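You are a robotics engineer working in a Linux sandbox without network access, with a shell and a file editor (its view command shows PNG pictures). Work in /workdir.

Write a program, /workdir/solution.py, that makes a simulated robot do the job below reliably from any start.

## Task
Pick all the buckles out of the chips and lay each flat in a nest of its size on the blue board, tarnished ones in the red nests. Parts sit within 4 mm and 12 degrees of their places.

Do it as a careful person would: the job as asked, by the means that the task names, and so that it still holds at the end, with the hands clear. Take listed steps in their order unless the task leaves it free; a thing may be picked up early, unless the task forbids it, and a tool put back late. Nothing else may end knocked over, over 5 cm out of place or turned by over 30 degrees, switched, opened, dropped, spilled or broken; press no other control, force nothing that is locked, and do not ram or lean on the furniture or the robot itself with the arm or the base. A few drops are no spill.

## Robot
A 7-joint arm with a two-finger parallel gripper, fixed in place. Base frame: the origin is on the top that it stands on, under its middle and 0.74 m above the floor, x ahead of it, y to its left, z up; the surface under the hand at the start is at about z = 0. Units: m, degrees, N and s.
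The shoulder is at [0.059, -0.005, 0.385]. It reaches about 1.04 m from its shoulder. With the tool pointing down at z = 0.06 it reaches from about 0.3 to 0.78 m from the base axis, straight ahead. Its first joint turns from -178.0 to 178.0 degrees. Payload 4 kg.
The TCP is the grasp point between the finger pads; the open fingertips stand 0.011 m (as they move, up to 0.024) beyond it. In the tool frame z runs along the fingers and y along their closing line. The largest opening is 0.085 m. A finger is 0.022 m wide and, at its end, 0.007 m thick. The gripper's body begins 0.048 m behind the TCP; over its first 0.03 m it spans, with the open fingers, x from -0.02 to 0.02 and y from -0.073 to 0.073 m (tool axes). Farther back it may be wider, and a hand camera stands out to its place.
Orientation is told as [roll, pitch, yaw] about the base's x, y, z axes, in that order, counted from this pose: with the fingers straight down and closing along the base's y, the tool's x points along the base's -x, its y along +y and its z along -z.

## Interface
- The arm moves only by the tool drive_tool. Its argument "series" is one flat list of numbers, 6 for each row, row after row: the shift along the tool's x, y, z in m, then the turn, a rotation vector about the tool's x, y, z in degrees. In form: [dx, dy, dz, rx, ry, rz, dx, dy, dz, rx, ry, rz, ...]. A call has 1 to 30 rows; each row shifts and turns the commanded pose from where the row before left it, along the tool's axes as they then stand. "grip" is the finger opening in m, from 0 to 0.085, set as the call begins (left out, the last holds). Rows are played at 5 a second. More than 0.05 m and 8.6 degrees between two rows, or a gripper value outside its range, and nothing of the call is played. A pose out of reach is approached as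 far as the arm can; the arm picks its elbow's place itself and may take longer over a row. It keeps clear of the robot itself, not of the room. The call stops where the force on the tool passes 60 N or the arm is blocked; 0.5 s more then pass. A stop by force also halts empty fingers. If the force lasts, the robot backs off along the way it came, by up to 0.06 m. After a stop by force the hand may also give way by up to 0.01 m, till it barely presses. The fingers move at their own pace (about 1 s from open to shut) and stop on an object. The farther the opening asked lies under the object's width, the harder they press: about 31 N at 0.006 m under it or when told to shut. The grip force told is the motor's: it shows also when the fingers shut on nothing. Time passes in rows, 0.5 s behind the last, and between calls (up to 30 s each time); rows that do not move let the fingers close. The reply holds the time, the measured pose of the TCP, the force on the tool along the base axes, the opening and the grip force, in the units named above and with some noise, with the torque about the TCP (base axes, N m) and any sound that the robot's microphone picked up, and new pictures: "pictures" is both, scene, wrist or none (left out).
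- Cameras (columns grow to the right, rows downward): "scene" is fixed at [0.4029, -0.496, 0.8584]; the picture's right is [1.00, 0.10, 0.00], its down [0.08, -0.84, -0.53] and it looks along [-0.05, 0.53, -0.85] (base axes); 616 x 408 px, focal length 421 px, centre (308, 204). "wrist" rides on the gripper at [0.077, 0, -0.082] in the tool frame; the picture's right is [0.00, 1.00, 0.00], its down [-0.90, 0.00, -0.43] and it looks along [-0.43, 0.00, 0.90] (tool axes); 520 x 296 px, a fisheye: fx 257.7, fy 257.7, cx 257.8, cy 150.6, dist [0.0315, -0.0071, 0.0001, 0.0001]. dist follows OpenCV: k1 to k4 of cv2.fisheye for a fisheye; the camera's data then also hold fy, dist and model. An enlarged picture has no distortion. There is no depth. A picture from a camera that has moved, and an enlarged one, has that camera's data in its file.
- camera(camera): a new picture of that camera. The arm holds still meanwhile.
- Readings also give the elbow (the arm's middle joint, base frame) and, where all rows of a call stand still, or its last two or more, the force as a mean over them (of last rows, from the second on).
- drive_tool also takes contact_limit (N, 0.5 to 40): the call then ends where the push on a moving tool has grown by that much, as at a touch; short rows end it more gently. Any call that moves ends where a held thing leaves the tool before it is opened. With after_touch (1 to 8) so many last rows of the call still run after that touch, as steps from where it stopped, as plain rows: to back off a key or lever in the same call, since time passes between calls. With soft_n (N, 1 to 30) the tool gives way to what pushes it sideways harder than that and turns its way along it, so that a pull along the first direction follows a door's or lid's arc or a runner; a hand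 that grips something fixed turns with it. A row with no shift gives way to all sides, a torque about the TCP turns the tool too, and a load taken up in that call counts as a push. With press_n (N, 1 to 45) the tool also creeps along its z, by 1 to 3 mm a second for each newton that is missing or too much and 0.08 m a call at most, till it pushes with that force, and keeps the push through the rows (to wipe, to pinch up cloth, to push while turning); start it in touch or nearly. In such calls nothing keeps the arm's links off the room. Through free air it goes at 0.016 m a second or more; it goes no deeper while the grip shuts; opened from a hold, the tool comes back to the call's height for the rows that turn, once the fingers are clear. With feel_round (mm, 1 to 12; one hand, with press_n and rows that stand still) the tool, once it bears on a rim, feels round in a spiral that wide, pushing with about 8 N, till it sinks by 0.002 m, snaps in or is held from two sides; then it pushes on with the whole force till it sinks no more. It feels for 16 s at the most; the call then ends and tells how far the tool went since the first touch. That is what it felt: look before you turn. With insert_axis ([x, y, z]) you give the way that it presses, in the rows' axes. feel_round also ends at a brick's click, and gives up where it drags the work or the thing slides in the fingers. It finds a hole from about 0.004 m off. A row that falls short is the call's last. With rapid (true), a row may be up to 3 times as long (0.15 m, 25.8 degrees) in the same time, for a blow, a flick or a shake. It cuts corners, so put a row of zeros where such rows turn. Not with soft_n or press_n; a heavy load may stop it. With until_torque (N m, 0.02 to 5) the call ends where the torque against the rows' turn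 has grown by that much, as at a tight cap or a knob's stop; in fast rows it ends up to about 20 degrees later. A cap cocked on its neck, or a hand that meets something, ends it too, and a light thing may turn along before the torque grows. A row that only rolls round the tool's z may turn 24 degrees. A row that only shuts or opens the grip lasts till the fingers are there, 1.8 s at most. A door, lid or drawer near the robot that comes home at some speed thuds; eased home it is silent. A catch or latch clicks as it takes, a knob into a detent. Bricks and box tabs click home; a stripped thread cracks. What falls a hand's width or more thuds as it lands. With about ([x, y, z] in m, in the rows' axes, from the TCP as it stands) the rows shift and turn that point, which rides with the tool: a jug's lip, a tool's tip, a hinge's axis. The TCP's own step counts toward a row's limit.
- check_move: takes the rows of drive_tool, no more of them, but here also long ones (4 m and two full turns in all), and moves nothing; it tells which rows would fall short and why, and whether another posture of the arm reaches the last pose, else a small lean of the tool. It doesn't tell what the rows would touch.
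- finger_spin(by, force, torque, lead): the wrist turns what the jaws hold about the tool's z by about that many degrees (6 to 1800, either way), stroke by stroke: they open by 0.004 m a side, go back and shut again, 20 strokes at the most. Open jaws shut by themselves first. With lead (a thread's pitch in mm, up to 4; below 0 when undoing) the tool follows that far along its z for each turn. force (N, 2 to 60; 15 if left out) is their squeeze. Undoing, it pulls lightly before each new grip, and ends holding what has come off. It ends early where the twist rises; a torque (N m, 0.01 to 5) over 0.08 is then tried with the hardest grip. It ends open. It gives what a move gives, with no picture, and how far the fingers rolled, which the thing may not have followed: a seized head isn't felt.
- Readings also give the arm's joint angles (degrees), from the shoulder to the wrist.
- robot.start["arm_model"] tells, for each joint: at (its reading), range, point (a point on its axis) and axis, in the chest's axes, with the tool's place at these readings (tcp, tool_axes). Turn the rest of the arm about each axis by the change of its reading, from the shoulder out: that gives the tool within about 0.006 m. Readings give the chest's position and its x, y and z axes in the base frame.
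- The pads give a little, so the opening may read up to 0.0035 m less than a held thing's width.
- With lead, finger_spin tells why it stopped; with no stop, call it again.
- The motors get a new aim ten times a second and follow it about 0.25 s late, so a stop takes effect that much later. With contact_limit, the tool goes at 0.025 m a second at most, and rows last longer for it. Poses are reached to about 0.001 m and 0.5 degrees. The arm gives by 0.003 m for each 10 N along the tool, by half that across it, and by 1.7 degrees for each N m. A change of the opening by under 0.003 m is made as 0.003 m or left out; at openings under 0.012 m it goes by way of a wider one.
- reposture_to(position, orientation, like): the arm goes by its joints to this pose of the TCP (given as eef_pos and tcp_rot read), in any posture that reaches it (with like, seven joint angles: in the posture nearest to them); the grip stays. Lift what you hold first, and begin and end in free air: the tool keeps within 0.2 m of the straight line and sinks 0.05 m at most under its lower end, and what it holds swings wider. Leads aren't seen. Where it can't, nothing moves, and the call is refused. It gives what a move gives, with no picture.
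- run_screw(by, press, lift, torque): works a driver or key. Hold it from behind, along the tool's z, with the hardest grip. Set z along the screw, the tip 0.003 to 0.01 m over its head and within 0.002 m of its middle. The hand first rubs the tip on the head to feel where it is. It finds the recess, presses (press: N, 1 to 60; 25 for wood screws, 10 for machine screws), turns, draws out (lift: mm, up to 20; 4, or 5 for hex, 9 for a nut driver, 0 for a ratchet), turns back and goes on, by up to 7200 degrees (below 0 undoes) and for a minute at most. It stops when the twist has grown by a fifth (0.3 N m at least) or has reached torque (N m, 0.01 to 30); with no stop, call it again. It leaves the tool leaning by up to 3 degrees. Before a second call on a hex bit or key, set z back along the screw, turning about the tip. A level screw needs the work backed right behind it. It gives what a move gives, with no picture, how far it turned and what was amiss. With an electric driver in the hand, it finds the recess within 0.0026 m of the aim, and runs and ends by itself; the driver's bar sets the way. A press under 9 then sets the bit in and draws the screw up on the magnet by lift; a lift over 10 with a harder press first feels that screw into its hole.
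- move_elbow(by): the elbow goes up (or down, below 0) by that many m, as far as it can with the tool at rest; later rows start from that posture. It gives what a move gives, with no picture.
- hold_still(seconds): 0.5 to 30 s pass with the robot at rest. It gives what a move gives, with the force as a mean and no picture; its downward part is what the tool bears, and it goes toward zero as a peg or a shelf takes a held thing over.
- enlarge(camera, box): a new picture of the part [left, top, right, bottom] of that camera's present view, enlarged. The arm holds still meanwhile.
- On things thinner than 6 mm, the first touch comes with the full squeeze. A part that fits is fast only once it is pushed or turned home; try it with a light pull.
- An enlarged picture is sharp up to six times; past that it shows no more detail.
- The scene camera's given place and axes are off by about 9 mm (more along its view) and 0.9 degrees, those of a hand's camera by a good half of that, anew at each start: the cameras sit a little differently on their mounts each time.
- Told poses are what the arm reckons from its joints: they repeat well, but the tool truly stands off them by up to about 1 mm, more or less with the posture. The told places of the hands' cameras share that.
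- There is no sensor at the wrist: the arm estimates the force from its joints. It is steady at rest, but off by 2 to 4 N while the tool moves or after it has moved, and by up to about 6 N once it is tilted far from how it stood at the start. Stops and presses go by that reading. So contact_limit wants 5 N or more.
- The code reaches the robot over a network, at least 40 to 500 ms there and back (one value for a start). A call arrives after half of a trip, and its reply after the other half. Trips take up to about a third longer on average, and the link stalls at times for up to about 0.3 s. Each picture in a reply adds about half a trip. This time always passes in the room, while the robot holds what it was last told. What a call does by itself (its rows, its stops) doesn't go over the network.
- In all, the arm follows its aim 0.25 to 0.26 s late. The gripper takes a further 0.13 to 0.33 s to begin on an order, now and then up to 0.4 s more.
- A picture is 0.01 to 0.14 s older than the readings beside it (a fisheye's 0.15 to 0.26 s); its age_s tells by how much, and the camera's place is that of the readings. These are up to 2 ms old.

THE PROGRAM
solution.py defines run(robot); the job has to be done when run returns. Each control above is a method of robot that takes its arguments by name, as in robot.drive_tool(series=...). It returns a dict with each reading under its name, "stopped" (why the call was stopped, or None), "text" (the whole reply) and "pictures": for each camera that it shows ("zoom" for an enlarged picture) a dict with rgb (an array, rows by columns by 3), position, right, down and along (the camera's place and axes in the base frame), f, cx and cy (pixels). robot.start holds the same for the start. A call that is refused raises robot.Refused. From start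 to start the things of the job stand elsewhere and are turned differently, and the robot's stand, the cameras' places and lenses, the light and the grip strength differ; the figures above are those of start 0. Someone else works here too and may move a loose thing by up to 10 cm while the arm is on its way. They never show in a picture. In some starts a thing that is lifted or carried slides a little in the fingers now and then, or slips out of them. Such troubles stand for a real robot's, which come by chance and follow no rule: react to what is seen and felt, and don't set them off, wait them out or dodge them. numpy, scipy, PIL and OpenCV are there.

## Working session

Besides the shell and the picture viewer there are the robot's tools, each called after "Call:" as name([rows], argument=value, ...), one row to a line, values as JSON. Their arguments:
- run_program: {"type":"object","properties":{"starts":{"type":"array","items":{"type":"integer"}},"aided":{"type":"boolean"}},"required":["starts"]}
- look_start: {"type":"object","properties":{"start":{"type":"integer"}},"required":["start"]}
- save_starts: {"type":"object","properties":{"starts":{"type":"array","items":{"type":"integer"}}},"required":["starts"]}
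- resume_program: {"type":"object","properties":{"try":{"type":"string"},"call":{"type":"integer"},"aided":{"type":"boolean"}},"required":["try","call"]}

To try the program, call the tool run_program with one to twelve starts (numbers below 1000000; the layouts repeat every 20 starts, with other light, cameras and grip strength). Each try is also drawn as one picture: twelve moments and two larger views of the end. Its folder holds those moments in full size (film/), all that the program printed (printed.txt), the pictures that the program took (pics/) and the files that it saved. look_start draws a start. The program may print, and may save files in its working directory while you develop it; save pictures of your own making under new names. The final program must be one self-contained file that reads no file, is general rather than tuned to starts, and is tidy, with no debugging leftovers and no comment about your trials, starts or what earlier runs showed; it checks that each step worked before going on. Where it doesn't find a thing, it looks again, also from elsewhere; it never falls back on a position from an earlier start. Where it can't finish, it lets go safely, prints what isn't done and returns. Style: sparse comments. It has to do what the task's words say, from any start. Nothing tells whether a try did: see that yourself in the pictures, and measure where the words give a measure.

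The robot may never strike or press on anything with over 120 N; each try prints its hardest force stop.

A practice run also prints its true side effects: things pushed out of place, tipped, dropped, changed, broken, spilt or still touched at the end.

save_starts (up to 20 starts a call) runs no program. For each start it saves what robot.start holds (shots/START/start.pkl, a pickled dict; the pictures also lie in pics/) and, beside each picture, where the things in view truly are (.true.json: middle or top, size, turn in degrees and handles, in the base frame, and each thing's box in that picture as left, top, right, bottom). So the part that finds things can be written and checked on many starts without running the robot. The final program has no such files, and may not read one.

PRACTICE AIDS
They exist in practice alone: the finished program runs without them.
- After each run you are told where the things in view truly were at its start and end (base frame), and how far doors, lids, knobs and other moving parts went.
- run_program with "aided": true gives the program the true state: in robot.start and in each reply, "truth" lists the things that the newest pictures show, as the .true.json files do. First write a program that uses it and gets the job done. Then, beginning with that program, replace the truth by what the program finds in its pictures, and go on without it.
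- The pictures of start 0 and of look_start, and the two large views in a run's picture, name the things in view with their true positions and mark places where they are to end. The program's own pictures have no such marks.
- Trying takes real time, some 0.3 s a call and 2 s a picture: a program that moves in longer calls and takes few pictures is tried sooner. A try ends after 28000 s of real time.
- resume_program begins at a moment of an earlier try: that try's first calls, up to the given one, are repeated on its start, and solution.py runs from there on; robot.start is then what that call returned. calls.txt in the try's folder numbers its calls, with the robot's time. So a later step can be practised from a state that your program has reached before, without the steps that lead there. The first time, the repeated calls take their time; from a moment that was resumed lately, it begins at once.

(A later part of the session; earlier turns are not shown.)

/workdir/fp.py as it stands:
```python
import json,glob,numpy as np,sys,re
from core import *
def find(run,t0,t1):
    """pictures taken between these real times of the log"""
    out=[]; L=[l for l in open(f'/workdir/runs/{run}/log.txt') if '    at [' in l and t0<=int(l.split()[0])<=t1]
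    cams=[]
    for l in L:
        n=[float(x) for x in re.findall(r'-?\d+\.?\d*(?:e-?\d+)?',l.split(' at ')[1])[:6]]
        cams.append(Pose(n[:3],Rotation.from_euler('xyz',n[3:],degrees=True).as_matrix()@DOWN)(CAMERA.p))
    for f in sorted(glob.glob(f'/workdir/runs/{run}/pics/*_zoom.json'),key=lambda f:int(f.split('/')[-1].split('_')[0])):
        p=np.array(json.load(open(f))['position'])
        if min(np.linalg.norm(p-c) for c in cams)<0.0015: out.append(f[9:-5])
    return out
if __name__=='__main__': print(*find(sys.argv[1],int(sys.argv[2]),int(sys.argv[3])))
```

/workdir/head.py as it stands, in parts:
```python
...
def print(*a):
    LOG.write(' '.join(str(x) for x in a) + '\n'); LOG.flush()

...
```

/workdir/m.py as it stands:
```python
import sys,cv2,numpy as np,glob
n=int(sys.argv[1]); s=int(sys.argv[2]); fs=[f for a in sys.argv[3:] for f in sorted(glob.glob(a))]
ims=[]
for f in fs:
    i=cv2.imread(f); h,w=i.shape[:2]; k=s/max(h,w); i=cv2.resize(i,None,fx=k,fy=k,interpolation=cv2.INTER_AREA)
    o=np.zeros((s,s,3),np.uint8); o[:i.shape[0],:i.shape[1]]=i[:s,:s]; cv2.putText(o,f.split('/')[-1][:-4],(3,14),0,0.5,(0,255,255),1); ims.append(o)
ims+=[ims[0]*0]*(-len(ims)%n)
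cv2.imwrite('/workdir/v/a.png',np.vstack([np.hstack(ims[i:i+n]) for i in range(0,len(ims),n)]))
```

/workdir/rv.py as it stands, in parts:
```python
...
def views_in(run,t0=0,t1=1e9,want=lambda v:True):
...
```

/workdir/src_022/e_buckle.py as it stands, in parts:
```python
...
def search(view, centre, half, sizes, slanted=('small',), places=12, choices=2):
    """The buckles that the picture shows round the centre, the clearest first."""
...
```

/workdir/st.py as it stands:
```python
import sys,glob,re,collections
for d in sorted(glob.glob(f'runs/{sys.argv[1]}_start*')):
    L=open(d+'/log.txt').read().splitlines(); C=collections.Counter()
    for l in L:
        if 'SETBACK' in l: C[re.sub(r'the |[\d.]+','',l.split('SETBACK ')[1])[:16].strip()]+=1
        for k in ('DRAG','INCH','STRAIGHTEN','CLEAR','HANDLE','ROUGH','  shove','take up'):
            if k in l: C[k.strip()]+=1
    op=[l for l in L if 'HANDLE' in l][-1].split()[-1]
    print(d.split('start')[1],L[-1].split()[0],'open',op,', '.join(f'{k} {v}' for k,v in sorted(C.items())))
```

```bash
cd /workdir && cat lh.sh lq.sh x_full.py x_drop.py; python3 st.py 022; ls runs | tail -15; ls runs/022_start103 | head -30
```

```text
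#!/bin/bash
# lh.sh run from to [pattern]: key events
awk -v a=${2:-0} -v b=${3:-99999} '$1+0>=a && $1+0<=b' runs/$1/log.txt | grep "${4:-SETBACK\|  place \|shove\|by nest\|KEEP\|STRAIGHT\|final drop}" | sed 's/ tilt / t /g; s/ yaw / y /g; s/  */ /g; s/tarnished/tarn/g; s/ c 0.00//g; s/ b -\?0.0[0-2]//g; s/stopped in row/row/; s/\[ /[/g; s/ \]/]/g; s/\(\.[0-9][0-9][0-9]\)[0-9]*/\1/g; s/\. / /g; s/\.\]/]/g' | cut -c1-${W:-125}
#!/bin/bash
# lq.sh run from to: compact full log
awk -v a=$2 -v b=$3 '$1+0>=a && $1+0<=b' runs/$1/log.txt | sed "s/('SHORT.*//; s/ \[[-0-9., ]*\] h / h /; s/ e \[[^]]*\]//; s/  */ /g; s/\[ /[/g; s/\(\.[0-9][0-9][0-9]\)[0-9]*/\1/g; s/stopped in row/row/; s/the force on the tool //" | { [ -z "$Q" ] && sed 's/ q \[[^]]*\]//' || sed 's/ F \[.*\] w [0-9.]* [0-9.]*//'; } | cut -c1-${W:-110}
LIMIT = 5000
LIMIT = 3400
KINDS = ('tarnished', 'small', 'medium', 'large')
_place = Job.place; _rng = None; _drops = []
def _spot(job):
    room = job.room; kind = ('base', 'board', 'base', 'edge', 'rim', 'base', 'board', 'edge')[len(_drops) % 8]
    for _ in range(3000):
        if kind == 'base':
            p = np.r_[_rng.uniform(0.05, 0.2), _rng.uniform(-0.15, 0.3), 0.069]
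            if 0.012 < base_gap(p[None])[0] < 0.04: return kind, p
        elif kind == 'board':
            return kind, room.board.pose((*(_rng.uniform(-1, 1, 2) * BOARD_HALF), 0.075))
        elif kind == 'edge':
            q = _rng.uniform(-1.1, 1.1, 2) * BOARD_HALF
            if abs((abs(q) - BOARD_HALF).max()) < 0.01 and q[1] < 0.11: return kind, room.board.pose((*q, 0.06))
        else:
            q = _rng.uniform(-1.1, 1.1, 2) * TRAY_HALF
            if abs((abs(q) - TRAY_HALF).max()) < 0.015 and q[1] < 0.05: return kind, room.tray.pose((*q, 0.075))
    return kind, p
def _dropping(self, planned):
    global _rng
    arm = self.arm
    if _rng is None: _rng = np.random.default_rng(int(abs(arm.mount[0]) * 1e7))
    if len(_drops) <= len(self.seated):
        for _ in range(40):
            kind, p = _spot(self)
            R = aimed(bearing(p - SHOULDER) + _rng.uniform(-60, 60) + 180 * (kind != 'base' and _rng.random() < 0.5), _rng.choice([0, 20, 35, 45, 55]))
            tool = Pose(p - R @ arm.held.pose.p, R)
            if within_reach(tool) and elbow_lead(tool) > 0.13 and self.room.clearance(tool, arm.opening + 0.01, arm.held.pose(arm.held.shape.rim)) > 0.01 and arm.travel(tool):
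                _drops.append(p); note('DROP', kind, arm.held.kind, (p / MM).round())
                arm.held_width += 0.02; arm.grip(arm.opening + 0.006); arm.robot.hold_still(seconds=1)
                raise Setback('dropped on purpose')
    return _place(self, planned)
Job.place = _dropping
100 3400 open 8 CLEAR 18, DRAG 6, HANDLE 71, INCH 3, ROUGH 2, STRAIGHTEN 4, buckle has to be 7, dropped on purpo 9, fingers missed 3, stopped in row : 7, take up 3
101 3401 open 5 CLEAR 8, DRAG 1, HANDLE 80, ROUGH 1, STRAIGHTEN 5, buckle has to be 1, dropped on purpo 12, fingers missed 8, stopped in row : 6, take up 4
102 3400 open 9 CLEAR 4, HANDLE 62, ROUGH 1, STRAIGHTEN 9, buckle has moved 1, dropped on purpo 8, fingers missed 1, stopped in row : 4, take up 1
103 3401 open 8 CLEAR 21, DRAG 1, HANDLE 70, STRAIGHTEN 4, buckle has moved 1, buckle has slipp 1, dropped on purpo 9, fingers missed 2, stopped in row : 1, take up 2
104 3401 open 5 CLEAR 10, DRAG 6, HANDLE 75, INCH 4, ROUGH 2, STRAIGHTEN 5, arm fell short 1, buckle has to be 6, dropped on purpo 12, fingers missed 1, stopped in row : 6, take up 5
106 3402 open 11 CLEAR 45, DRAG 2, HANDLE 73, INCH 4, ROUGH 2, STRAIGHTEN 6, dropped on purpo 6, fingers missed 4, stopped in row : 2, take up 1
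109 3400 open 3 CLEAR 4, DRAG 8, HANDLE 91, INCH 7, ROUGH 7, STRAIGHTEN 3, arm fell short 1, buckle has slipp 1, buckle has to be 8, dropped on purpo 13, fingers missed 12, shove 3, take up 3
110 3400 open 2 CLEAR 1, HANDLE 86, ROUGH 6, STRAIGHTEN 5, dropped on purpo 15, fingers missed 10, stopped in row : 2
113 3401 open 10 CLEAR 32, DRAG 1, HANDLE 74, ROUGH 4, STRAIGHTEN 3, buckle has moved 1, buckle has slipp 1, buckle has to be 1, dropped on purpo 7, fingers missed 6, stopped in row : 1, take up 5
115 3400 open 3 CLEAR 8, DRAG 10, HANDLE 82, INCH 4, ROUGH 7, STRAIGHTEN 11, buckle has to be 12, dropped on purpo 13, fingers missed 7, take up 2
116 3400 open 7 CLEAR 2, HANDLE 75, ROUGH 3, STRAIGHTEN 6, arm fell short 2, buckle has moved 2, dropped on purpo 10, fingers missed 4, stopped in row : 7, take up 1
117 3402 open 8 CLEAR 33, DRAG 1, HANDLE 78, INCH 2, ROUGH 1, STRAIGHTEN 4, buckle has to be 1, dropped on purpo 9, fingers missed 1, stopped in row : 1, take up 5
021_start106
021_start109
021_start117
022_start100
022_start101
022_start102
022_start103
022_start104
022_start106
022_start109
022_start110
022_start113
022_start115
022_start116
022_start117
calls.txt
film
film.png
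log.txt
pics
printed.txt
solution.py
views
```

```bash
cd /workdir && for s in 102 103 106 117; do echo == $s; grep -a -n "set down" -A12 runs/022_start$s/printed.txt | grep -a -v "    at " | grep -a "set down\|seen\|HANDLE\|CLEAR\|STRAYS" | cut -c1-190 | grep -a -A2 "excess -\?[1-9][0-9]" | head -40; done
```

```text
== 102
== 103
== 106
== 117
```

```bash
cd /workdir && cat > sd.py <<'E'
import sys,glob,re,collections
# outcome of set-downs by excess
for run in sys.argv[1:]:
  for d in sorted(glob.glob(f'runs/{run}_start*')):
    try: L=[l for l in open(d+'/log.txt') if '    at ' not in l]
    except: continue
    out=[]
    for i,l in enumerate(L):
        m=re.search(r'set down excess (-?\d+) flat lean (-?\d+)',l)
        if m and abs(int(m[1]))>0:
            h=[x for x in L[max(0,i-25):i] if 'grip <' in x or 'take up' in x]
            size=[x for x in L[max(0,i-40):i] if 'HANDLE' in x]
            nxt=next((x for x in L[i:i+12] if ' seen ' in x),'')
            s=re.search(r'tilt ([\d.]+) s ([-\d.]+)',nxt)
            out.append(f"t{l.split()[0]} ex{m[1]} fl{m[2]} {size[-1].split('<')[1][:3] if size else ''} -> {s and (s[1],s[2])}")
    print(d[5:], out)
E
python3 sd.py 022 021 020 | cut -c1-600
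```

```text
022_start100 ["t446 ex70 fl-118 tar -> ('52.8', '0.31')", "t544 ex70 fl-118 tar -> ('1.4', '0.64')", "t1537 ex70 fl-118 sma -> ('0.7', '0.89')", "t2175 ex70 fl-118 sma -> ('0.7', '0.87')", "t2716 ex-34 fl96 med -> ('0.8', '0.88')", "t2841 ex-28 fl90 med -> ('1.0', '0.82')", "t2901 ex70 fl-118 med -> ('1.5', '0.84')"]
022_start101 ["t1324 ex70 fl-118 sma -> ('0.3', '-0.42')", "t1410 ex-28 fl90 sma -> ('3.8', '0.82')", "t1455 ex70 fl-118 sma -> ('0.0', '-0.42')", "t1515 ex70 fl-118 sma -> ('0.3', '-0.42')", "t1669 ex70 fl-118 sma -> ('1.1', '0.89')", "t1775 ex1 fl-49 sma -> ('4.1', '0.30')", "t1830 ex70 fl-118 sma -> ('0.4', '-0.42')", "t1889 ex70 fl-118 sma -> ('0.2', '-0.42')", "t1960 ex70 fl-118 sma -> ('0.4', '-0.42')", "t2025 ex70 fl-118 sma -> ('0.2', '-0.42')", "t2102 ex-28 fl90 sma -> ('0.6', '0.88')", "t3255 ex70 fl-118 lar -> ('0.8', '0.82')"]
022_start102 ["t1136 ex70 fl-118 sma -> ('0.3', '-0.42')", "t1241 ex70 fl-118 sma -> ('0.0', '-0.42')", "t1313 ex70 fl-118 sma -> ('1.8', '0.90')", "t1851 ex70 fl-118 sma -> ('2.0', '0.91')", "t2518 ex70 fl-118 sma -> ('2.7', '0.72')", "t2608 ex70 fl-118 sma -> ('0.1', '-0.42')", "t2664 ex70 fl-118 sma -> ('0.0', '-0.42')", "t3147 ex70 fl-118 med -> ('2.1', '0.18')", "t3218 ex70 fl-118 med -> ('0.1', '-0.42')"]
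022_start103 ["t454 ex70 fl-118 tar -> ('0.4', '0.59')", "t770 ex-17 fl79 sma -> ('4.7', '0.88')", "t816 ex70 fl-118 sma -> ('1.7', '-0.42')", "t872 ex70 fl-118 sma -> ('0.3', '-0.42')", "t944 ex70 fl-118 sma -> ('0.3', '-0.42')", "t1041 ex-28 fl90 sma -> ('2.1', '0.86')", "t1696 ex70 fl-118 sma -> ('1.1', '0.86')", "t2155 ex70 fl-118 sma -> ('7.5', '0.20')", "t2349 ex70 fl-118 sma -> ('1.0', '-0.42')", "t2646 ex70 fl-118 med -> ('0.3', '0.88')"]
022_start104 ["t526 ex12 fl-60 tar -> ('1.5', '0.68')", "t1646 ex70 fl-118 sma -> ('0.2', '-0.42')", "t1763 ex70 fl-118 sma -> ('0.2', '-0.42')", "t2365 ex70 fl-118 med -> ('0.1', '-0.42')", "t2501 ex70 fl-118 med -> ('0.5', '0.89')", "t3215 ex70 fl-118 med -> ('1.2', '-0.42')", "t3288 ex-28 fl90 med -> ('4.8', '0.85')"]
022_start106 ["t425 ex70 fl-118 tar -> ('69.0', '-0.26')", "t570 ex-28 fl90 tar -> ('1.7', '0.66')", "t872 ex70 fl-118 sma -> ('0.7', '-0.41')", "t943 ex70 fl-118 sma -> ('33.0', '0.46')", "t1013 ex70 fl-118 sma -> ('2.5', '0.16')", "t1107 ex70 fl-118 sma -> ('0.4', '-0.42')"]
022_start109 ["t574 ex-10 fl72 sma -> ('9.5', '0.77')", "t612 ex70 fl-118 sma -> ('34.0', '0.34')", "t652 ex70 fl-118 sma -> ('3.4', '0.87')", "t684 ex70 fl-118 sma -> ('19.3', '0.44')", "t1627 ex70 fl-118 sma -> ('0.3', '0.92')", "t1956 ex70 fl-118 med -> ('0.7', '0.84')"]
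022_start110 ["t695 ex70 fl-118 sma -> ('48.4', '0.43')", "t1954 ex70 fl-118 med -> ('7.4', '0.20')", "t2137 ex70 fl-118 lar -> ('0.8', '0.89')", "t2429 ex70 fl-118 lar -> ('5.9', '0.33')", "t3321 ex70 fl-118 tar -> ('0.2', '0.57')"]
022_start113 ["t600 ex70 fl-118 tar -> ('5.7', '0.56')", "t650 ex70 fl-118 tar -> ('0.5', '0.67')", "t917 ex-4 fl66 sma -> ('0.8', '0.91')"]
022_start115 ["t2365 ex70 fl-118 med -> ('0.8', '0.83')", "t2588 ex70 fl-118 lar -> ('0.5', '0.92')"]
022_start116 ["t450 ex70 fl-118 tar -> ('0.1', '-0.42')", "t533 ex70 fl-118 tar -> ('2.0', '0.71')", "t846 ex70 fl-118 tar -> ('0.6', '0.80')", "t1878 ex70 fl-118 sma -> ('0.7', '0.90')", "t2057 ex70 fl-118 sma -> ('1.1', '0.90')", "t2428 ex70 fl-118 med -> ('1.0', '-0.42')", "t2517 ex70 fl-118 med -> ('25.3', '0.25')", "t2712 ex70 fl-118 med -> ('1.1', '-0.42')", "t3022 ex-23 fl85 med -> ('5.6', '0.80')", "t3203 ex70 fl-118 med -> ('2.1', '0.84')"]
022_start117 ["t405 ex70 fl-118 tar -> ('0.6', '-0.42')", "t555 ex-28 fl90 tar -> ('0.3', '-0.42')", "t631 ex70 fl-118 tar -> ('1.0', '0.65')", "t1332 ex70 fl-118 sma -> ('0.6', '0.88')", "t1996 ex70 fl-118 sma -> ('6.9', '0.76')", "t2045 ex70 fl-118 sma -> ('49.0', '-0.14')", "t2139 ex-28 fl90 sma -> ('5.6', '0.81')", "t2185 ex70 fl-118 sma -> ('9.9', '0.08')", "t2243 ex70 fl-118 sma -> ('1.8', '0.90')"]
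021_start100 ["t1089 ex70 fl-118 sma -> ('0.9', '-0.42')", "t1190 ex70 fl-118 sma -> ('0.8', '-0.42')", "t1262 ex70 fl-118 sma -> ('0.5', '-0.42')", "t1742 ex-16 fl78 tar -> ('3.0', '0.64')", "t1807 ex70 fl-118 tar -> ('1.7', '-0.41')", "t1884 ex70 fl-118 tar -> ('37.3', '0.21')", "t1968 ex70 fl-118 tar -> ('0.6', '-0.42')"]
021_start101 ["t1064 ex70 fl-118 sma -> ('0.8', '-0.42')", "t1129 ex70 fl-118 sma -> ('1.1', '0.89')"]
021_start102 []
021_start103 ["t758 ex70 fl-118 sma -> ('3.3', '0.11')", "t1161 ex-14 fl76 sma -> ('0.6', '0.87')"]
021_start104 []
021_start106 ["t1168 ex2 fl-50 sma -> ('1.0', '0.90')"]
021_start109 []
021_start117 []
020_start80 []
020_start81 ["t1527 ex-6 fl68 sma -> ('1.3', '0.79')", "t1921 ex3 fl-51 tar -> ('2.3', '0.57')"]
020_start82 []
020_start83 ["t1205 ex70 fl-118 sma -> ('1.0', '-0.42')", "t1344 ex-14 fl76 sma -> ('2.4', '0.85')"]
020_start86 ["t1761 ex8 fl-56 sma -> ('0.5', '0.92')", "t2005 ex-3 fl65 sma -> ('1.1', '0.90')"]
020_start89 []
020_start96 []
020_start97 ["t1854 ex70 fl-118 sma -> ('0.8', '0.89')", "t2925 ex70 fl-118 tar -> ('1.8', '-0.42')"]
```

```bash
cd /workdir && W=170 ./lh.sh 022_start102 1090 1330 'HANDLE\|seen\|set down\|examined\|grip <\|side \|STRAY\|CLEAR\|SETBACK'; W=150 ./lq.sh 022_start102 1130 1150
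```

```text
1092 seen <small [333.8 -266.9 1.3] y 135.2 t 1.4 s 0.91 b -0.03> 0.91 | true smal [334 -267 2] y -45.0 t 180
1097 side up 0.7 down 0.83
1097 examined <small [333.9 -266.9 1.8] y 169.8 t 179.1 s 0.86 b -0.03> things 0 clean True
1110 grip <grip h 90 lean 62 along 0.0 sink 2.0 bite 2.3 span 5.6> for None
1136 set down excess 70 flat lean -118
1142 HANDLE <small [283.9 -218.7 2] y -75.0 t 0.0 s 0.86 b -0.03> open 14
1147 seen <small [283.9 -219 2.1] y -75.2 t 0.3 s -0.42> -0.42 
1153 seen <small [284.1 -219.2 2] y -75.5 t 0.3 s -0.42> -0.42 
1158 HANDLE <small [229 -147 -0.3] y -132.0 t 7.1 s 0.78> open 14
1163 seen <small [229.7 -147.8 0.9] y -131.6 t 2.1 s 0.79> 0.79 | true smal [230 -148 2] y 48.0 t 180
1168 side up 0.73 down 0.91
1168 examined <small [229.9 -147.9 2.3] y 42.4 t 179.2 s 0.87> things 0 clean True
1173 grip <grip h 90 lean 62 along 0.0 sink 2.0 bite 2.3 span 5.6> for None
1175 SETBACK the buckle has moved
1176 HANDLE <small [229.9 -147.9 2] y 48.4 t 180.0 s 0.87> open 14
1180 seen <small [229.5 -147.9 2] y -17.2 t 179.9 s -0.42> -0.42 
1185 seen <small [229.2 -148.2 1.9] y 22.8 t 179.8 s -0.42> -0.42 
1191 HANDLE <small [207.2 -218.8 0.4] y -135.8 t 3.0 s 0.93 b -0.03> open 14
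1203 seen <small [207.5 -218.5 2.1] y -136.0 t 1.2 s 0.92 b -0.03> 0.92 | true smal [207 -218 2] y 44.0 t 180
1208 side up 0.73 down 0.9
1208 examined <small [207.3 -218.3 1.9] y 3.9 t 179.6 s 0.87> things 0 clean True
1218 grip <grip h 90 lean 62 along 0.0 sink 2.0 bite 2.3 span 5.6> for None
1241 set down excess 70 flat lean -118
1247 HANDLE <small [361.7 -239.9 2] y -45.0 t 0.0 s 0.87> open 14
1253 seen <small [362 -239.7 2] y -45.3 t 0.0 s -0.42> -0.42 
1258 seen <small [362 -239.7 2] y -45.3 t 0.1 s -0.42> -0.42 
1264 HANDLE <small [382.3 -306 0.3] y -55.6 t 2.1 s 0.93 b -0.04> open 14
1270 seen <small [382.7 -306 1.3] y -55.3 t 0.9 s 0.93 b -0.03> 0.93 | true smal [383 -306 2] y 125.0 t 180
1276 side up 0.74 down 0.87
1276 examined <small [382.8 -305.9 1.6] y -24.5 t 179.7 s 0.88 b -0.03> things 0 clean True
1285 grip <grip h 90 lean 62 along 0.0 sink 2.0 bite 2.3 span 5.6> for None
1313 set down excess 70 flat lean -118
1321 HANDLE <small [333.4 -268.2 2] y 135.0 t 0.0 s 0.88 b -0.03> open 14
1326 seen <small [326.6 -273 2.2] y 136.4 t 1.8 s 0.90 b -0.03> 0.9 | true smal [327 -273 2] y 136.0 t 0
1134 at [0.309 -0.225 0.086] h 230 F [1.4, -2.4, -1.6] w 0.027 16.9 
1136 at [0.305 -0.212 0.094] h 213 F [0.4, -1.2, -1.4] w 0.027 17.4 
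1136 set down excess 70 flat lean -118
1138 at [0.306 -0.212 0.065] h 213 F [0.2, -3.1, -1.0] w 0.027 16.7 
1140 at [0.306 -0.212 0.060] h 213 F [0.4, -2.5, -1.3] w 0.027 17.2 
1141 at [0.306 -0.212 0.059] h 213 F [0.1, -2.2, -0.6] w 0.034 0.0 
1142 at [0.306 -0.213 0.094] h 214 F [0.1, -3.1, -1.8] w 0.034 0.0 
1142 HANDLE <small [283.9 -218.7 2. ] yaw -75.0 tilt 0.0 s 0.86 c 0.00 b -0.03> open 14
1145 at [0.271 -0.247 0.067] h 291 F [1.6, -1.0, 0.1] w 0.085 0.1 
1147 seen <small [283.9 -219. 2.1] yaw -75.2 tilt 0.3 s -0.42 c 0.00 b -0.01> -0.42 
1150 at [0.259 -0.207 0.067] h 204 F [1.3, -2.3, -0.7] w 0.085 0.1 
1150 at [0.257 -0.201 0.068] h 190 F [2.5, -1.1, -0.9] w 0.085 0.1 
```

```bash
cd /workdir && cat > sd.py <<'E'
import sys,glob,re,collections
out=[]
for run in sys.argv[1:]:
  for d in sorted(glob.glob(f'runs/{run}_start*')):
    try: L=[l for l in open(d+'/log.txt')]
    except: continue
    for i,l in enumerate(L):
        m=re.search(r'set down excess (-?\d+) flat lean (-?\d+)',l)
        if m and int(m[1])==70:
            size=[x for x in L[max(0,i-80):i] if 'HANDLE' in x]
            z=re.search(r'at \[\s*([-\d.]+)\s+([-\d.]+)\s+([-\d.]+)',L[i+2])
            nxt=[x for x in L[i:i+60] if ' seen ' in x and '| true' in x]
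            s=nxt and re.search(r'true (\w+) \[.*\] y[a-z]* [-\d.]+ t[a-z]* (\d+)',nxt[0])
            first=next((x for x in L[i:i+60] if ' seen ' in x),'')
            out.append((size[-1].split('<')[1][:3], round(float(z[3])*1000), 'near' if '| true' in first else 'away', s[2] if s else None))
for k in ('sma','tar','med','lar'):
    print(k, sorted([o[1:] for o in out if o[0]==k],key=lambda o:o[0]))
E
python3 sd.py 022 021 020 | sed "s/'//g; s/, / /g"
```

```text
sma [(32 near 0) (32 near 0) (32 near 0) (33 near 0) (33 near 0) (33 near 180) (33 near 180) (33 near 180) (33 near 0) (33 near 0) (33 near 0) (33 near 0) (33 near 180) (33 near 0) (33 near 0) (34 near 0) (34 near 0) (34 near 0) (46 near 180) (51 away 180) (55 near 180) (58 near 0) (60 away 180) (60 away 180) (60 away 180) (60 away 180) (60 away 180) (60 away 0) (60 away 29) (62 away 180) (63 away 180) (63 away 180) (63 away 0) (63 near 90) (63 away 180) (63 away 0) (68 near 0) (68 away 0) (69 away 180) (69 away 180) (69 away 0) (69 away 180) (69 away 20) (69 away 0) (69 away None) (69 near 0) (69 away 180) (70 near 180) (75 away None)]
tar [(32 near 0) (33 near 180) (33 near 0) (33 near 0) (33 near 0) (33 near 0) (33 near 0) (34 near 0) (46 near 90) (55 away 180) (62 away 0) (62 away 11) (63 away 180) (63 near 180) (69 near 180) (69 away 180)]
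med [(32 near 0) (32 near 0) (33 near 0) (33 near 0) (51 near 0) (60 near 180) (63 near 0) (64 away 180) (68 near 0) (68 away 180) (68 away 0) (69 away 0) (69 near 0) (70 away 180)]
lar [(34 near 0) (34 near 0) (34 near 0) (34 near 0)]
```

```bash
cd /workdir && for s in 104 113 101; do echo == $s; W=130 ./lh.sh 022_start$s 0 9999 'DROP\|slipp'; done; echo; W=150 ./lh.sh 022_start113 2700 3400 'HANDLE\|CLEAR\|SETBACK\|take up\|DRAG' | head -50
```

```text
== 104
 339 DROP base tarn [155 168 69]
 341 at [0.166 0.174 0.089] [0.2, 55.1, 31.0] h 348 q [31 66 -18 104 3 66 161] F [-1.3, -0.9, -2.3] w 0.034 0.1 e [0 0 0] the buck
 640 DROP board tarn [203 177 75]
 641 at [0.200 0.176 0.098] [0.1, 19.9, -5.3] h 321 q [44 41 14 136 132 -29 9] F [0.3, -2.2, -1.6] w 0.044 0.1 e [0 0 0] the buckl
 908 DROP base small [153 89 69]
 910 at [0.166 0.088 0.088] [0.6, 55.1, 1.6] h 347 q [-19 78 -48 117 33 64 125] F [1.5, -2.2, -0.7] w 0.034 0.1 e [0 0 0] the buck
1251 DROP edge small [105 401 60]
1252 at [0.113 0.404 0.083] [0.1, 45.0, 31.9] h 327 q [57 68 -15 77 -11 74 151] F [-0.4, -2.9, 1.3] w 0.034 0.1 e [0 0 0] the buck
1475 DROP rim small [589 -119 75]
1476 at [0.581 -0.111 0.097] [-0.1, 0.1, -47.0] h 325 q [-44 73 -67 86 70 69 98] F [-2.1, -1.1, 0.3] w 0.034 0.0 e [0 0 0] the buc
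1932 DROP base small [151 -22 69]
1933 at [0.164 -0.021 0.092] [0.5, 55.0, 4.5] h 5 q [15 64 21 121 -15 54 -156] F [-0.3, -3.0, -0.4] w 0.034 0.1 e [0 0 0] the buck
2112 DROP board small [108 307 75]
2113 at [0.111 0.314 0.097] [0.4, 44.8, 67.4] h 352 q [63 64 -21 86 10 76 161] F [0.0, -1.8, 0.8] w 0.034 0.0 e [0 0 0] the buckle
2283 DROP edge medium [221 95 60]
2283 at [0.236 0.102 0.070] [-0.5, 54.9, 22.7] h -3 q [37 67 16 101 -16 70 -167] F [0.1, -2.4, -0.4] w 0.041 0.0 e [0 0 0] the buc
2567 DROP base medium [156 -62 69]
2568 at [0.168 -0.065 0.087] [0.1, 34.9, -12.8] h 8 q [14 62 50 135 -47 48 -116] F [-0.2, -1.6, -1.8] w 0.040 0.1 e [0 0 0] the bu
2740 DROP board medium [134 417 75]
2741 at [0.135 0.408 0.092] [0.0, 20.3, -75.6] h 213 q [61 44 -14 130 8 -10 26] F [1.0, -0.2, -0.9] w 0.041 0.0 e [0 0 0] the buck
2815 DROP base medium [151 121 69]
2817 at [0.161 0.122 0.087] [-0.2, 55.3, 5.0] h 343 q [-12 80 -50 114 32 64 122] F [0.0, -0.4, -2.8] w 0.040 0.1 e [0 0 0] the buc
3123 DROP edge large [221 114 60]
3124 at [0.227 0.113 0.078] [0.0, 19.6, -6.2] h 333 q [-6 52 -36 136 49 25 102] F [0.0, -1.1, 0.3] w 0.050 0.1 e [0 0 0] the buckl
== 113
 309 DROP base tarn [157 60 69]
 311 at [0.169 0.065 0.090] [0.5, 55.2, 27.0] h -1 q [44 64 22 117 -20 61 -157] F [-0.6, 0.5, -0.2] w 0.034 0.1 e [0 0 0] the buck
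 538 DROP board tarn [105 392 75]
 539 at [0.105 0.391 0.101] [-0.1, 20.2, -140.7] h 123 q [114 43 24 131 -21 -2 -37] F [0.2, 0.1, 1.5] w 0.034 0.1 e [0 0 0] the bu
 851 DROP base small [110 257 69]
 853 at [0.106 0.263 0.092] [0.0, 44.9, 119.1] h 22 q [109 59 18 104 3 61 -157] F [1.4, -0.4, -1.3] w 0.033 0.1 e [0 0 0] the buck
1103 DROP edge small [71 449 60]
1105 at [0.073 0.450 0.084] [0.1, 20.1, -111.6] h 154 q [96 45 3 125 -42 -10 16] F [2.1, 0.5, 1.3] w 0.034 0.1 e [0 0 0] the buckl
1497 DROP rim small [282 164 75]
1499 at [0.272 0.159 0.097] [0.1, 0.0, 26.8] h 350 q [26 38 -14 140 74 9 96] F [1.1, 0.9, 0.2] w 0.033 0.0 e [0 0 0] the buckle ha
1906 DROP base small [157 179 69]
1907 at [0.164 0.180 0.092] [-0.1, 44.9, 11.5] h 336 q [48 57 18 117 146 -59 12] F [-0.2, -0.3, 0.3] w 0.033 0.0 e [0 0 0] the buc
2138 DROP board medium [220 383 75]
2139 at [0.219 0.376 0.093] [-0.1, 19.8, -100.6] h 197 q [72 42 12 134 43 -20 -28] F [1.8, 0.2, 1.6] w 0.041 0.2 e [0 0 0] the buc
2242 at [0.179 0.341 0.068] [-0.1, -0.2, 128.4] h 58 q [83 45 17 124 -46 17 -78] F [1.8, -0.8, 1.5] w 0.015 0.2 e [-0.2 -0.3 7.1] 
2242 SETBACK the buckle has slipped out
== 101
 287 DROP base tarn [158 -130 69]
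 289 at [0.166 -0.130 0.091] [-0.1, 44.8, -9.8] h 378 q [-58 68 -44 121 49 70 143] F [2.1, -1.6, -2.3] w 0.034 0.1 e [0 0 0] the b
 658 DROP board small [306 215 75]
 659 at [0.318 0.211 0.096] [0.4, 54.6, -16.1] h 328 q [4 68 -20 88 -11 72 152] F [3.6, -1.5, -1.8] w 0.034 0.1 e [0 0 0] the buck
 828 DROP base small [63 259 69]
 828 at [0.069 0.268 0.090] [0.3, 55.3, 57.5] h 344 q [47 78 -46 90 23 80 137] F [-0.1, 0.6, -2.9] w 0.034 0.2 e [0 0 0] the buckl
1222 DROP edge small [429 167 60]
1223 at [0.427 0.167 0.085] [0.1, 19.7, 37.4] h 370 q [-1 66 -50 93 49 69 150] F [1.1, -2.7, 0.5] w 0.033 0.2 e [0 0 0] the buckle
2145 DROP rim small [652 -176 75]
2147 at [0.643 -0.180 0.097] [0.4, 0.0, 33.4] h 51 q [-3 62 31 69 -33 58 -109] F [-0.4, -0.8, 0.1] w 0.033 0.0 e [0 0 0] the buckl
2376 DROP base medium [117 257 69]
2377 at [0.123 0.270 0.083] [0.5, 44.9, 69.7] h 356 q [49 71 -42 94 30 76 145] F [-0.5, -2.4, -0.4] w 0.041 0.0 e [0 0 0] the buck
2505 DROP board medium [316 266 75]
2506 at [0.313 0.261 0.096] [0.0, 20.3, -129.6] h 186 q [48 42 6 142 14 -25 -8] F [-1.1, 0.2, 2.7] w 0.041 0.0 e [0 0 0] the buckl
2802 DROP edge medium [198 363 60]
2803 at [0.192 0.371 0.082] [-0.1, -0.1, -54.5] h 235 q [56 46 -20 116 37 24 20] F [1.3, -0.6, 1.0] w 0.040 0.1 e [0 0 0] the buck
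2900 DROP base large [153 -51 69]
2901 at [0.167 -0.046 0.079] [0.0, 55.1, 22.2] h 14 q [30 68 29 123 -16 50 -146] F [-0.1, 0.1, 1.0] w 0.051 0.1 e [0 0 0] the buck
3053 DROP board large [229 189 75]
3055 at [0.238 0.207 0.087] [-0.3, 44.8, 64.1] h 368 q [49 61 -10 97 14 69 175] F [0.4, -0.5, -1.0] w 0.050 0.0 e [0 0 0] the buck
3202 DROP base large [155 -78 69]
3203 at [0.170 -0.080 0.077] [0.2, 54.9, -8.1] h 10 q [-11 64 10 116 0 54 -169] F [1.7, 0.6, -2.5] w 0.050 0.0 e [0 0 0] the buckl
3371 DROP edge large [208 361 60]
3373 at [0.209 0.355 0.077] [0.2, 20.1, -66.3] h 240 q [37 48 -22 130 15 -6 48] F [-0.6, -0.5, 0.4] w 0.051 0.1 e [0 0 0] the buck

2737 CLEAR <stray [181 352 20] 42x18 chip False>
2742 HANDLE <medium [176.6 347.8 18.5] y 42.5 t 14.9 s 0.55 b -0.14> open 10
2782 CLEAR <stray [181 352 20] 42x18 chip False>
2787 HANDLE <medium [176.8 347.6 18.8] y 41.8 t 14.4 s 0.62 b -0.14> open 10
2827 CLEAR <stray [180 352 20] 43x18 chip False>
2831 HANDLE <medium [176.7 347.7 18.3] y 41.7 t 14.4 s 0.66 b -0.13> open 10
2872 CLEAR <stray [175 347 4] 42x10 chip False>
2877 HANDLE <medium [176.6 347.5 18.7] y 42.3 t 15.7 s 0.56 b -0.15> open 10
2920 CLEAR <stray [181 352 20] 42x17 chip False>
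2924 HANDLE <medium [176.7 347.6 18.1] y 41.6 t 14.9 s 0.59 b -0.14> open 10
2966 CLEAR <stray [181 352 20] 42x18 chip False>
2970 HANDLE <medium [177.4 348.2 19.6] y 41.4 t 8.8 s 0.62 b -0.13> open 10
3008 CLEAR <stray [181 352 20] 42x18 chip False>
3012 HANDLE <medium [177.4 348.7 20.8] y 43.4 t 3.2 s 0.54 b -0.13> open 10
3060 CLEAR <stray [181 352 20] 42x18 chip False>
3065 HANDLE <medium [176.6 347.4 18.3] y 41.5 t 15.4 s 0.62 b -0.13> open 10
3105 CLEAR <stray [181 352 20] 42x18 chip False>
3110 HANDLE <medium [176.9 347.9 18.6] y 41.5 t 14.2 s 0.65 b -0.14> open 10
3152 CLEAR <stray [181 352 20] 42x18 chip False>
3157 HANDLE <medium [177.3 348.5 20.2] y 42.9 t 6.5 s 0.55 b -0.14> open 10
3201 CLEAR <stray [175 347 4] 42x11 chip False>
3206 HANDLE <medium [176.9 347.6 18.8] y 41.8 t 14.3 s 0.62 b -0.14> open 10
3247 CLEAR <stray [181 353 20] 43x18 chip False>
3251 HANDLE <medium [176.7 347.5 18.9] y 41.7 t 15.0 s 0.64 b -0.14> open 10
3298 CLEAR <stray [181 352 20] 42x18 chip False>
3304 HANDLE <medium [178.4 349.2 21.1] y 42.5 t 7.4 s 0.47 b -0.14> open 10
3347 CLEAR <stray [181 352 20] 42x17 chip False>
3352 HANDLE <medium [176.6 347.4 19.1] y 42.0 t 14.9 s 0.70 b -0.13> open 10
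3390 CLEAR <stray [181 352 20] 42x18 chip False>
3394 HANDLE <medium [177.4 348.1 20.3] y 42.0 t 9.0 s 0.64 b -0.12> open 10
```

```bash
cd /workdir && W=190 ./lh.sh 022_start113 2135 2330 'HANDLE\|CLEAR\|SETBACK\|take up\|DRAG\|seen\|lifted\|closed\|grip <' | head -30;  W=190 ./lh.sh 022_start113 2737 2790 'HANDLE\|CLEAR\|seen\|STRAY'; python3 fp.py 022_start113 2737 2790
```

```text
2140 SETBACK dropped on purpose
2144 HANDLE <small [176.8 341.2 15.6] y -5.0 t 14.1 s 0.65 b -0.14> open 10
2149 seen <small [178.5 345.1 30.5] y -4.8 t 9.7 s 0.49 b -0.08> 0.49 | true medi [177 344 26] y 178.0 t 148
2154 seen <small [179 344.7 29.9] y -3.8 t 15.5 s 0.47 b -0.08> 0.47 | true medi [177 344 26] y 178.0 t 148
2156 grip <grip h 0 lean 15 along 0.0 sink 4.5 bite 4.3 span 13.4> for None
2167 closed 27.6 of 33.2 high 1.9 2.8
2169 SETBACK the fingers missed
2171 HANDLE <small [179 344.7 29.9] y -3.8 t 15.5 s 0.47 b -0.08> open 10
2174 seen <small [179 340.7 33.1] y -3.1 t 44.2 s 0.42 b -0.16> 0.42 | true medi [177 344 26] y 177.0 t 148
2179 seen <small [179.5 344.3 28.8] y 2.5 t 18.0 s 0.15 b -0.14> 0.15 | true medi [177 344 26] y 177.0 t 148
2184 HANDLE <medium [177.7 344.2 15.8] y 0.2 t 24.3 s 0.77 b -0.06> open 10
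2187 seen <medium [177.2 344.5 22.3] y 1.7 t 30.9 s 0.72 b -0.06> 0.72 | true medi [177 344 26] y 177.0 t 148
2190 grip <grip ROUGH h 15 lean 25 along 12.4 sink 3.4 bite 1.8 span 1.4> for None
2201 closed 42.8 of 44.7 high 1.2 20.8
2202 SETBACK row 2: the held thing left the tool; the commanded pose is now the measured one
2210 HANDLE <medium [177.3 344.1 16.1] y 19.8 t 8.8 s 0.56 b -0.11> open 10
2215 seen <medium [177.9 345.3 22.4] y 24.1 t 33.5 s 0.65 b -0.06> 0.65 | true medi [178 344 26] y -160.0 t 145
2224 grip <grip ROUGH h 105 lean 0 along -4.1 sink 11.8 bite 3.1 span 4.2> for None
2240 closed 20.8 of 34.5 high 2.7 22.4
2242 SETBACK the buckle has slipped out
2271 CLEAR <stray [181 352 20] 42x18 chip False>
2276 HANDLE <medium [177.4 348.7 20] y 44.1 t 4.4 s 0.51 b -0.14> open 10
2279 seen <medium [175.4 348 15.5] y 40.4 t 39.0 s 0.17 b -0.24> 0.17 | true medi [176 347 27] y -138.0 t 132
2283 seen <medium [174.9 347.6 16.4] y 43.0 t 41.4 s 0.03 b -0.26> 0.03 | true medi [176 347 27] y -138.0 t 132
2312 CLEAR <stray [181 352 20] 42x18 chip False>
2316 HANDLE <medium [176.6 347.5 19.2] y 41.3 t 14.8 s 0.71 b -0.13> open 10
2320 seen <medium [175.5 348 14.9] y 40.9 t 38.3 s 0.15 b -0.24> 0.15 | true medi [176 347 27] y -138.0 t 132
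2324 seen <medium [175.3 348 16.4] y 42.4 t 38.5 s 0.01 b -0.27> 0.01 | true medi [176 347 27] y -138.0 t 132
2737 CLEAR <stray [181 352 20] 42x18 chip False>
2742 HANDLE <medium [176.6 347.8 18.5] y 42.5 t 14.9 s 0.55 b -0.14> open 10
2746 seen <medium [174.1 345.5 25.3] y 43.2 t 31.2 s 0.28 b -0.25> 0.28 | true medi [176 347 27] y -138.0 t 132
2751 seen <medium [174.6 345.9 25.8] y 43.2 t 36.3 s 0.20 b -0.27> 0.2 | true medi [176 347 27] y -138.0 t 132
2756 STRAYS [<stray [181 352 20] 42x18 chip False>]
2782 CLEAR <stray [181 352 20] 42x18 chip False>
2787 HANDLE <medium [176.8 347.6 18.8] y 41.8 t 14.4 s 0.62 b -0.14> open 10
2790 seen <medium [175.4 347.8 16.6] y 43.9 t 40.8 s 0.14 b -0.24> 0.14 | true medi [176 347 27] y -138.0 t 132
runs/022_start113/pics/1518_zoom runs/022_start113/pics/1522_zoom runs/022_start113/pics/1530_zoom runs/022_start113/pics/1550_zoom runs/022_start113/pics/1554_zoom runs/022_start113/pics/1566_zoom runs/022_start113/pics/1570_zoom runs/022_start113/pics/1574_zoom runs/022_start113/pics/1578_zoom runs/022_start113/pics/1582_zoom runs/022_start113/pics/1586_zoom runs/022_start113/pics/1594_zoom runs/022_start113/pics/1598_zoom runs/022_start113/pics/1602_zoom runs/022_start113/pics/1607_zoom runs/022_start113/pics/1611_zoom runs/022_start113/pics/1619_zoom runs/022_start113/pics/1635_zoom runs/022_start113/pics/1639_zoom runs/022_start113/pics/1643_zoom runs/022_start113/pics/1647_zoom runs/022_start113/pics/1651_zoom runs/022_start113/pics/1659_zoom runs/022_start113/pics/1663_zoom runs/022_start113/pics/1667_zoom runs/022_start113/pics/1671_zoom runs/022_start113/pics/1675_zoom runs/022_start113/pics/1679_zoom runs/022_start113/pics/1683_zoom runs/022_start113/pics/1691_zoom runs/022_start113/pics/1695_zoom runs/022_start113/pics/1716_zoom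 runs/022_start113/pics/1724_zoom runs/022_start113/pics/1728_zoom runs/022_start113/pics/1732_zoom runs/022_start113/pics/1736_zoom runs/022_start113/pics/1740_zoom runs/022_start113/pics/1744_zoom runs/022_start113/pics/1748_zoom runs/022_start113/pics/1760_zoom runs/022_start113/pics/1764_zoom runs/022_start113/pics/1768_zoom runs/022_start113/pics/1776_zoom runs/022_start113/pics/1792_zoom runs/022_start113/pics/1800_zoom runs/022_start113/pics/1804_zoom runs/022_start113/pics/1812_zoom runs/022_start113/pics/1825_zoom runs/022_start113/pics/1829_zoom runs/022_start113/pics/1833_zoom runs/022_start113/pics/1845_zoom runs/022_start113/pics/1853_zoom runs/022_start113/pics/1857_zoom runs/022_start113/pics/1865_zoom runs/022_start113/pics/1869_zoom runs/022_start113/pics/1873_zoom runs/022_start113/pics/1877_zoom runs/022_start113/pics/1881_zoom runs/022_start113/pics/1885_zoom runs/022_start113/pics/1889_zoom runs/022_start113/pics/1893_zoom runs/022_start113/pics/1897_zoom runs/022_start113/pics/1901_zoom runs/022_start113/pics/1905_zoom runs/022_start113/pics/1909_zoom runs/022_start113/pics/1917_zoom runs/022_start113/pics/1921_zoom runs/022_start113/pics/1925_zoom runs/022_start113/pics/1930_zoom runs/022_start113/pics/1942_zoom runs/022_start113/pics/1954_zoom runs/022_start113/pics/1958_zoom runs/022_start113/pics/1962_zoom runs/022_start113/pics/1966_zoom runs/022_start113/pics/1974_zoom runs/022_start113/pics/1986_zoom runs/022_start113/pics/1990_zoom runs/022_start113/pics/1998_zoom runs/022_start113/pics/2002_zoom runs/022_start113/pics/2006_zoom runs/022_start113/pics/2014_zoom runs/022_start113/pics/2018_zoom runs/022_start113/pics/2022_zoom runs/022_start113/pics/2026_zoom runs/022_start113/pics/2034_zoom runs/022_start113/pics/2038_zoom runs/022_start113/pics/2059_zoom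 runs/022_start113/pics/2067_zoom runs/022_start113/pics/2083_zoom runs/022_start113/pics/2087_zoom runs/022_start113/pics/2099_zoom runs/022_start113/pics/2103_zoom runs/022_start113/pics/2111_zoom runs/022_start113/pics/2119_zoom runs/022_start113/pics/2123_zoom runs/022_start113/pics/2131_zoom runs/022_start113/pics/2135_zoom runs/022_start113/pics/2143_zoom runs/022_start113/pics/2151_zoom runs/022_start113/pics/2155_zoom runs/022_start113/pics/2159_zoom runs/022_start113/pics/2163_zoom runs/022_start113/pics/2200_zoom runs/022_start113/pics/2208_zoom runs/022_start113/pics/2212_zoom runs/022_start113/pics/2216_zoom runs/022_start113/pics/2232_zoom runs/022_start113/pics/2240_zoom runs/022_start113/pics/2260_zoom runs/022_start113/pics/2292_zoom runs/022_start113/pics/2296_zoom runs/022_start113/pics/2304_zoom runs/022_start113/pics/2309_zoom runs/022_start113/pics/2313_zoom runs/022_start113/pics/2321_zoom runs/022_start113/pics/2325_zoom
```

```bash
cd /workdir && W=170 ./lh.sh 022_start104 2110 2290 'HANDLE\|CLEAR\|SETBACK\|take up\|DRAG\|seen\|lifted\|closed\|grip <\|STRAY' | head -24; echo; W=170 ./lh.sh 022_start113 1905 2100 'HANDLE\|CLEAR\|SETBACK\|take up\|DRAG\|seen\|lifted\|closed\|grip <\|STRAY' | head -24; cat fp.py rv.py
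```

```text
2114 SETBACK dropped on purpose
2123 STRAYS [<stray [98 312 20] 8x4 chip True>]
2140 CLEAR <stray [98 312 20] 8x4 chip True>
2143 HANDLE <small [464.4 -51.8 15.8] y 108.8 t 28.2 s 0.30 c 0.32 b -0.04> open 10
2155 seen <small [465.6 -56.1 11.3] y 109.4 t 24.7 s 0.49 c 0.23 b -0.04> 0.49 | true smal [467 -55 11] y 110.0 t 24
2159 seen <small [465.5 -56.1 11.7] y 109.6 t 25.2 s 0.52 c 0.27 b -0.03> 0.52 | true smal [467 -55 11] y 110.0 t 24
2168 grip <grip h 180 lean 20 along -4.1 sink 4.5 bite 3.8 span 7.3> for None
2180 closed 32.9 of 33.2 high 0.2 33.2
2201 HANDLE <small [366.5 -305.1 2] y 120.0 t 0.0 s 0.52 c 0.27 b -0.03> open 10
2204 seen <small [367.3 -305.5 1.6] y 120.2 t 0.6 s 0.86 b -0.03> 0.86 | true smal [368 -305 2] y 120.0 t 0
2213 grip <grip h 90 lean 35 along 0.0 sink 2.0 bite 2.5 span 5.0> for [108 -42]
2222 closed 28.1 of 28.0 high 0.2 32.9
2243 HANDLE <small [223.9 161.8 20] y -45.2 t 0.0 s 0.85 b -0.03> open 10
2246 seen <small [223.7 161.9 20.5] y -44.9 t 1.4 s 0.94 b -0.03> guessed 0.94 | true smal [224 163 20] y -45.0 t 0
2246 HANDLE <small [235.8 45.9 17.4] y 44.3 t 24.4 s 0.25 c 0.20> open 9
2250 seen <small [235.6 46.6 21.5] y 45.5 t 33.4 s -0.07 c 0.30 b -0.03> 0.06 
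2258 seen <small [236.7 36.3 13.5] y -44.9 t 39.5 s -0.12 c 0.35> -0.06 
2258 HANDLE <medium [466.9 -144.1 19.5] y -96.4 t 5.6 s 0.85> open 9
2262 seen <medium [467.1 -144.6 23.4] y -95.9 t 2.8 s 0.84> 0.84 | true medi [468 -143 22] y -96.0 t 1
2266 grip <grip h 90 lean -2 along 0.0 sink 2.5 bite 4.5 span 21.0> for None
2274 closed 34.8 of 34.9 high -0.2 34.8
2284 SETBACK dropped on purpose
2288 HANDLE <medium [178.1 39 0.1] y -68.9 t 4.4 s 0.64> open 9

1908 SETBACK dropped on purpose
1915 HANDLE <small [165.2 177.1 20.9] y -45.5 t 48.4 s 0.75 b -0.20> open 11
1926 seen <tarn [151.5 162.5 19.8] y -44.5 t 1.3 s 0.79 b 0.10> 0.79 | true tarn [152 163 20] y -45.0 t 0
1926 CLEAR <stray [367 -234 4] 12x7 chip True>
1945 STRAYS [<stray [368 -234 4] 13x11 chip True>]
1963 take up <stray [368 -234 4] 13x11 chip True> width 2.3 2.7 high 0.4
1965 lifted 1.6 0.0
1965 CLEAR <stray [368 -234 4] 13x11 chip True>
1969 STRAYS [<stray [364 -237 4] 12x11 chip True>]
1984 take up <stray [364 -237 4] 12x11 chip True> width 5.2 2.5 high 0.3
1986 lifted 5.2 2.7
1992 CLEAR <stray [364 -237 4] 12x11 chip True>
1996 HANDLE <small [441.6 160 16.6] y 13.1 t 12.0 s 0.30 c 0.27> open 11
2010 seen <small [454.3 177.8 20.6] y 133.5 t 43.7 s 0.04 c 0.35> 0.04 
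2016 seen <small [461.3 160.6 12] y 55.4 t 11.6 s -0.10 c 0.36> -0.07 
2016 HANDLE <small [616.7 7.2 16.3] y 54.5 t 35.6 s 0.26 c 0.10> open 11
2021 seen <small [608.9 -5.9 20] y 33.6 t 53.4 s -0.01 c 0.14> 0.02 
2027 seen <small [608.9 -5.9 21.3] y 33.1 t 59.6 s -0.04 c 0.09> -0.04 
2027 HANDLE <medium [247.9 65.7 19.6] y -159.0 t 0.5 s 0.88> open 11
2034 seen <medium [248.6 67.1 22.5] y -158.5 t 1.9 s 0.82> 0.82 | true medi [249 67 22] y -159.0 t 0
2040 grip <grip h 90 lean 28 along 0.0 sink 3.5 bite 3.7 span 9.1> for None
2053 closed 34.8 of 34.9 high -0.4 34.9
2081 HANDLE <medium [127.3 341.7 20.5] y -44.8 t 0.0 s 0.82> open 11
2089 seen <medium [127.8 342.3 20.6] y -44.9 t 0.1 s 0.91 b -0.03> guessed 0.91 | true medi [128 342 21] y -45.0 t 0
import json,glob,numpy as np,sys,re
from core import *
def find(run,t0,t1):
    """pictures taken between these real times of the log"""
    out=[]; L=[l for l in open(f'/workdir/runs/{run}/log.txt') if '    at [' in l and t0<=int(l.split()[0])<=t1]
    cams=[]
    for l in L:
        n=[float(x) for x in re.findall(r'-?\d+\.?\d*(?:e-?\d+)?',l.split(' at ')[1])[:6]]
        cams.append(Pose(n[:3],Rotation.from_euler('xyz',n[3:],degrees=True).as_matrix()@DOWN)(CAMERA.p))
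    for f in sorted(glob.glob(f'/workdir/runs/{run}/pics/*_zoom.json'),key=lambda f:int(f.split('/')[-1].split('_')[0])):
        p=np.array(json.load(open(f))['position'])
        if min(np.linalg.norm(p-c) for c in cams)<0.0015: out.append(f[9:-5])
    return out
if __name__=='__main__': print(*find(sys.argv[1],int(sys.argv[2]),int(sys.argv[3])))
"""views of a run, rebuilt from its pictures and log"""
import json,glob,re
from data import *
num=lambda s:[float(x) for x in re.findall(r'-?\d+\.?\d*(?:e-?\d+)?',s)]
def room_in(run):
    L=open(f'runs/{run}/log.txt').read().splitlines(); g=lambda k:num([l for l in L if k in l][-1].split(k)[1])
    r=Room(); b=g('board at'); r.board=Board(Pose(b[:3],about('z',b[3]))); t=g('tray aligned'); r.tray=Tray(Pose(t[:3],about('z',t[3])))
    s=g(' sheet '); r.sheet=Sheet(r.board); r.sheet.half=0.212; r.sheet.foot=r.board.pose@Pose(s[:3],about('z',s[3]))
    c=g('calibrated'); return r,np.r_[np.array(c[:3])*MM,np.radians(c[3:6])],L
def views_in(run,t0=0,t1=1e9,want=lambda v:True):
    r,mount,L=room_in(run); T=[]
    for l in L:
        if '    at [' in l:
            n=num(l.split(' at ')[1]); T.append((int(l.split()[0]),Pose(n[:3],Rotation.from_euler('xyz',n[3:6],degrees=True).as_matrix()@DOWN),num(l.split(' w ')[1])[0]))
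    C=np.array([t[1](CAMERA.p) for t in T]); at=0; gains=None
    W=[]
    for f in sorted(glob.glob(f'runs/{run}/pics/*_wrist.json'))[1:4]:
        p=json.load(open(f)); p['rgb']=cv2.imread(f[:-4]+'png')[:,:,::-1]; W.append(View(p))
    gains=r.tray.gains(W)
    for f in sorted(glob.glob(f'runs/{run}/pics/*_zoom.json'),key=lambda f:int(f.split('/')[-1].split('_')[0])):
        p=json.load(open(f)); d=np.linalg.norm(C[at:]-p['position'],axis=1); k=np.nonzero(d<0.002)[0]
        if not len(k): continue
        at+=k[0]
        if not t0<=T[at][0]<=t1: continue
        p['rgb']=cv2.imread(f[:-4]+'png')[:,:,::-1]; v=View(p,T[at][1],T[at][2],mount,gains); v.t=T[at][0]; v.name=f.split('/')[-1][:-5]
        if want(v): yield r,v
def aim(v,z): e=v.pose.p; a=v.pose.R@np.r_[(v.size/2-v.centre)/v.f,1]; return e+a*(z-e[2])/a[2]
```

```bash
cd /workdir && python3 build.py core >/dev/null; cat > t48.py <<'E'
from rv import *
import sys
for r,v in views_in(sys.argv[1],int(sys.argv[2]),int(sys.argv[3])): print(f'runs/{sys.argv[1]}/pics/{v.name}.png',end=' ')
E
F=$(python3 t48.py 022_start104 2114 2143); echo $F; python3 m.py 3 420 $F
```

```text
runs/022_start104/pics/1340_zoom.png runs/022_start104/pics/1344_zoom.png runs/022_start104/pics/1348_zoom.png runs/022_start104/pics/1352_zoom.png runs/022_start104/pics/1356_zoom.png runs/022_start104/pics/1360_zoom.png
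```

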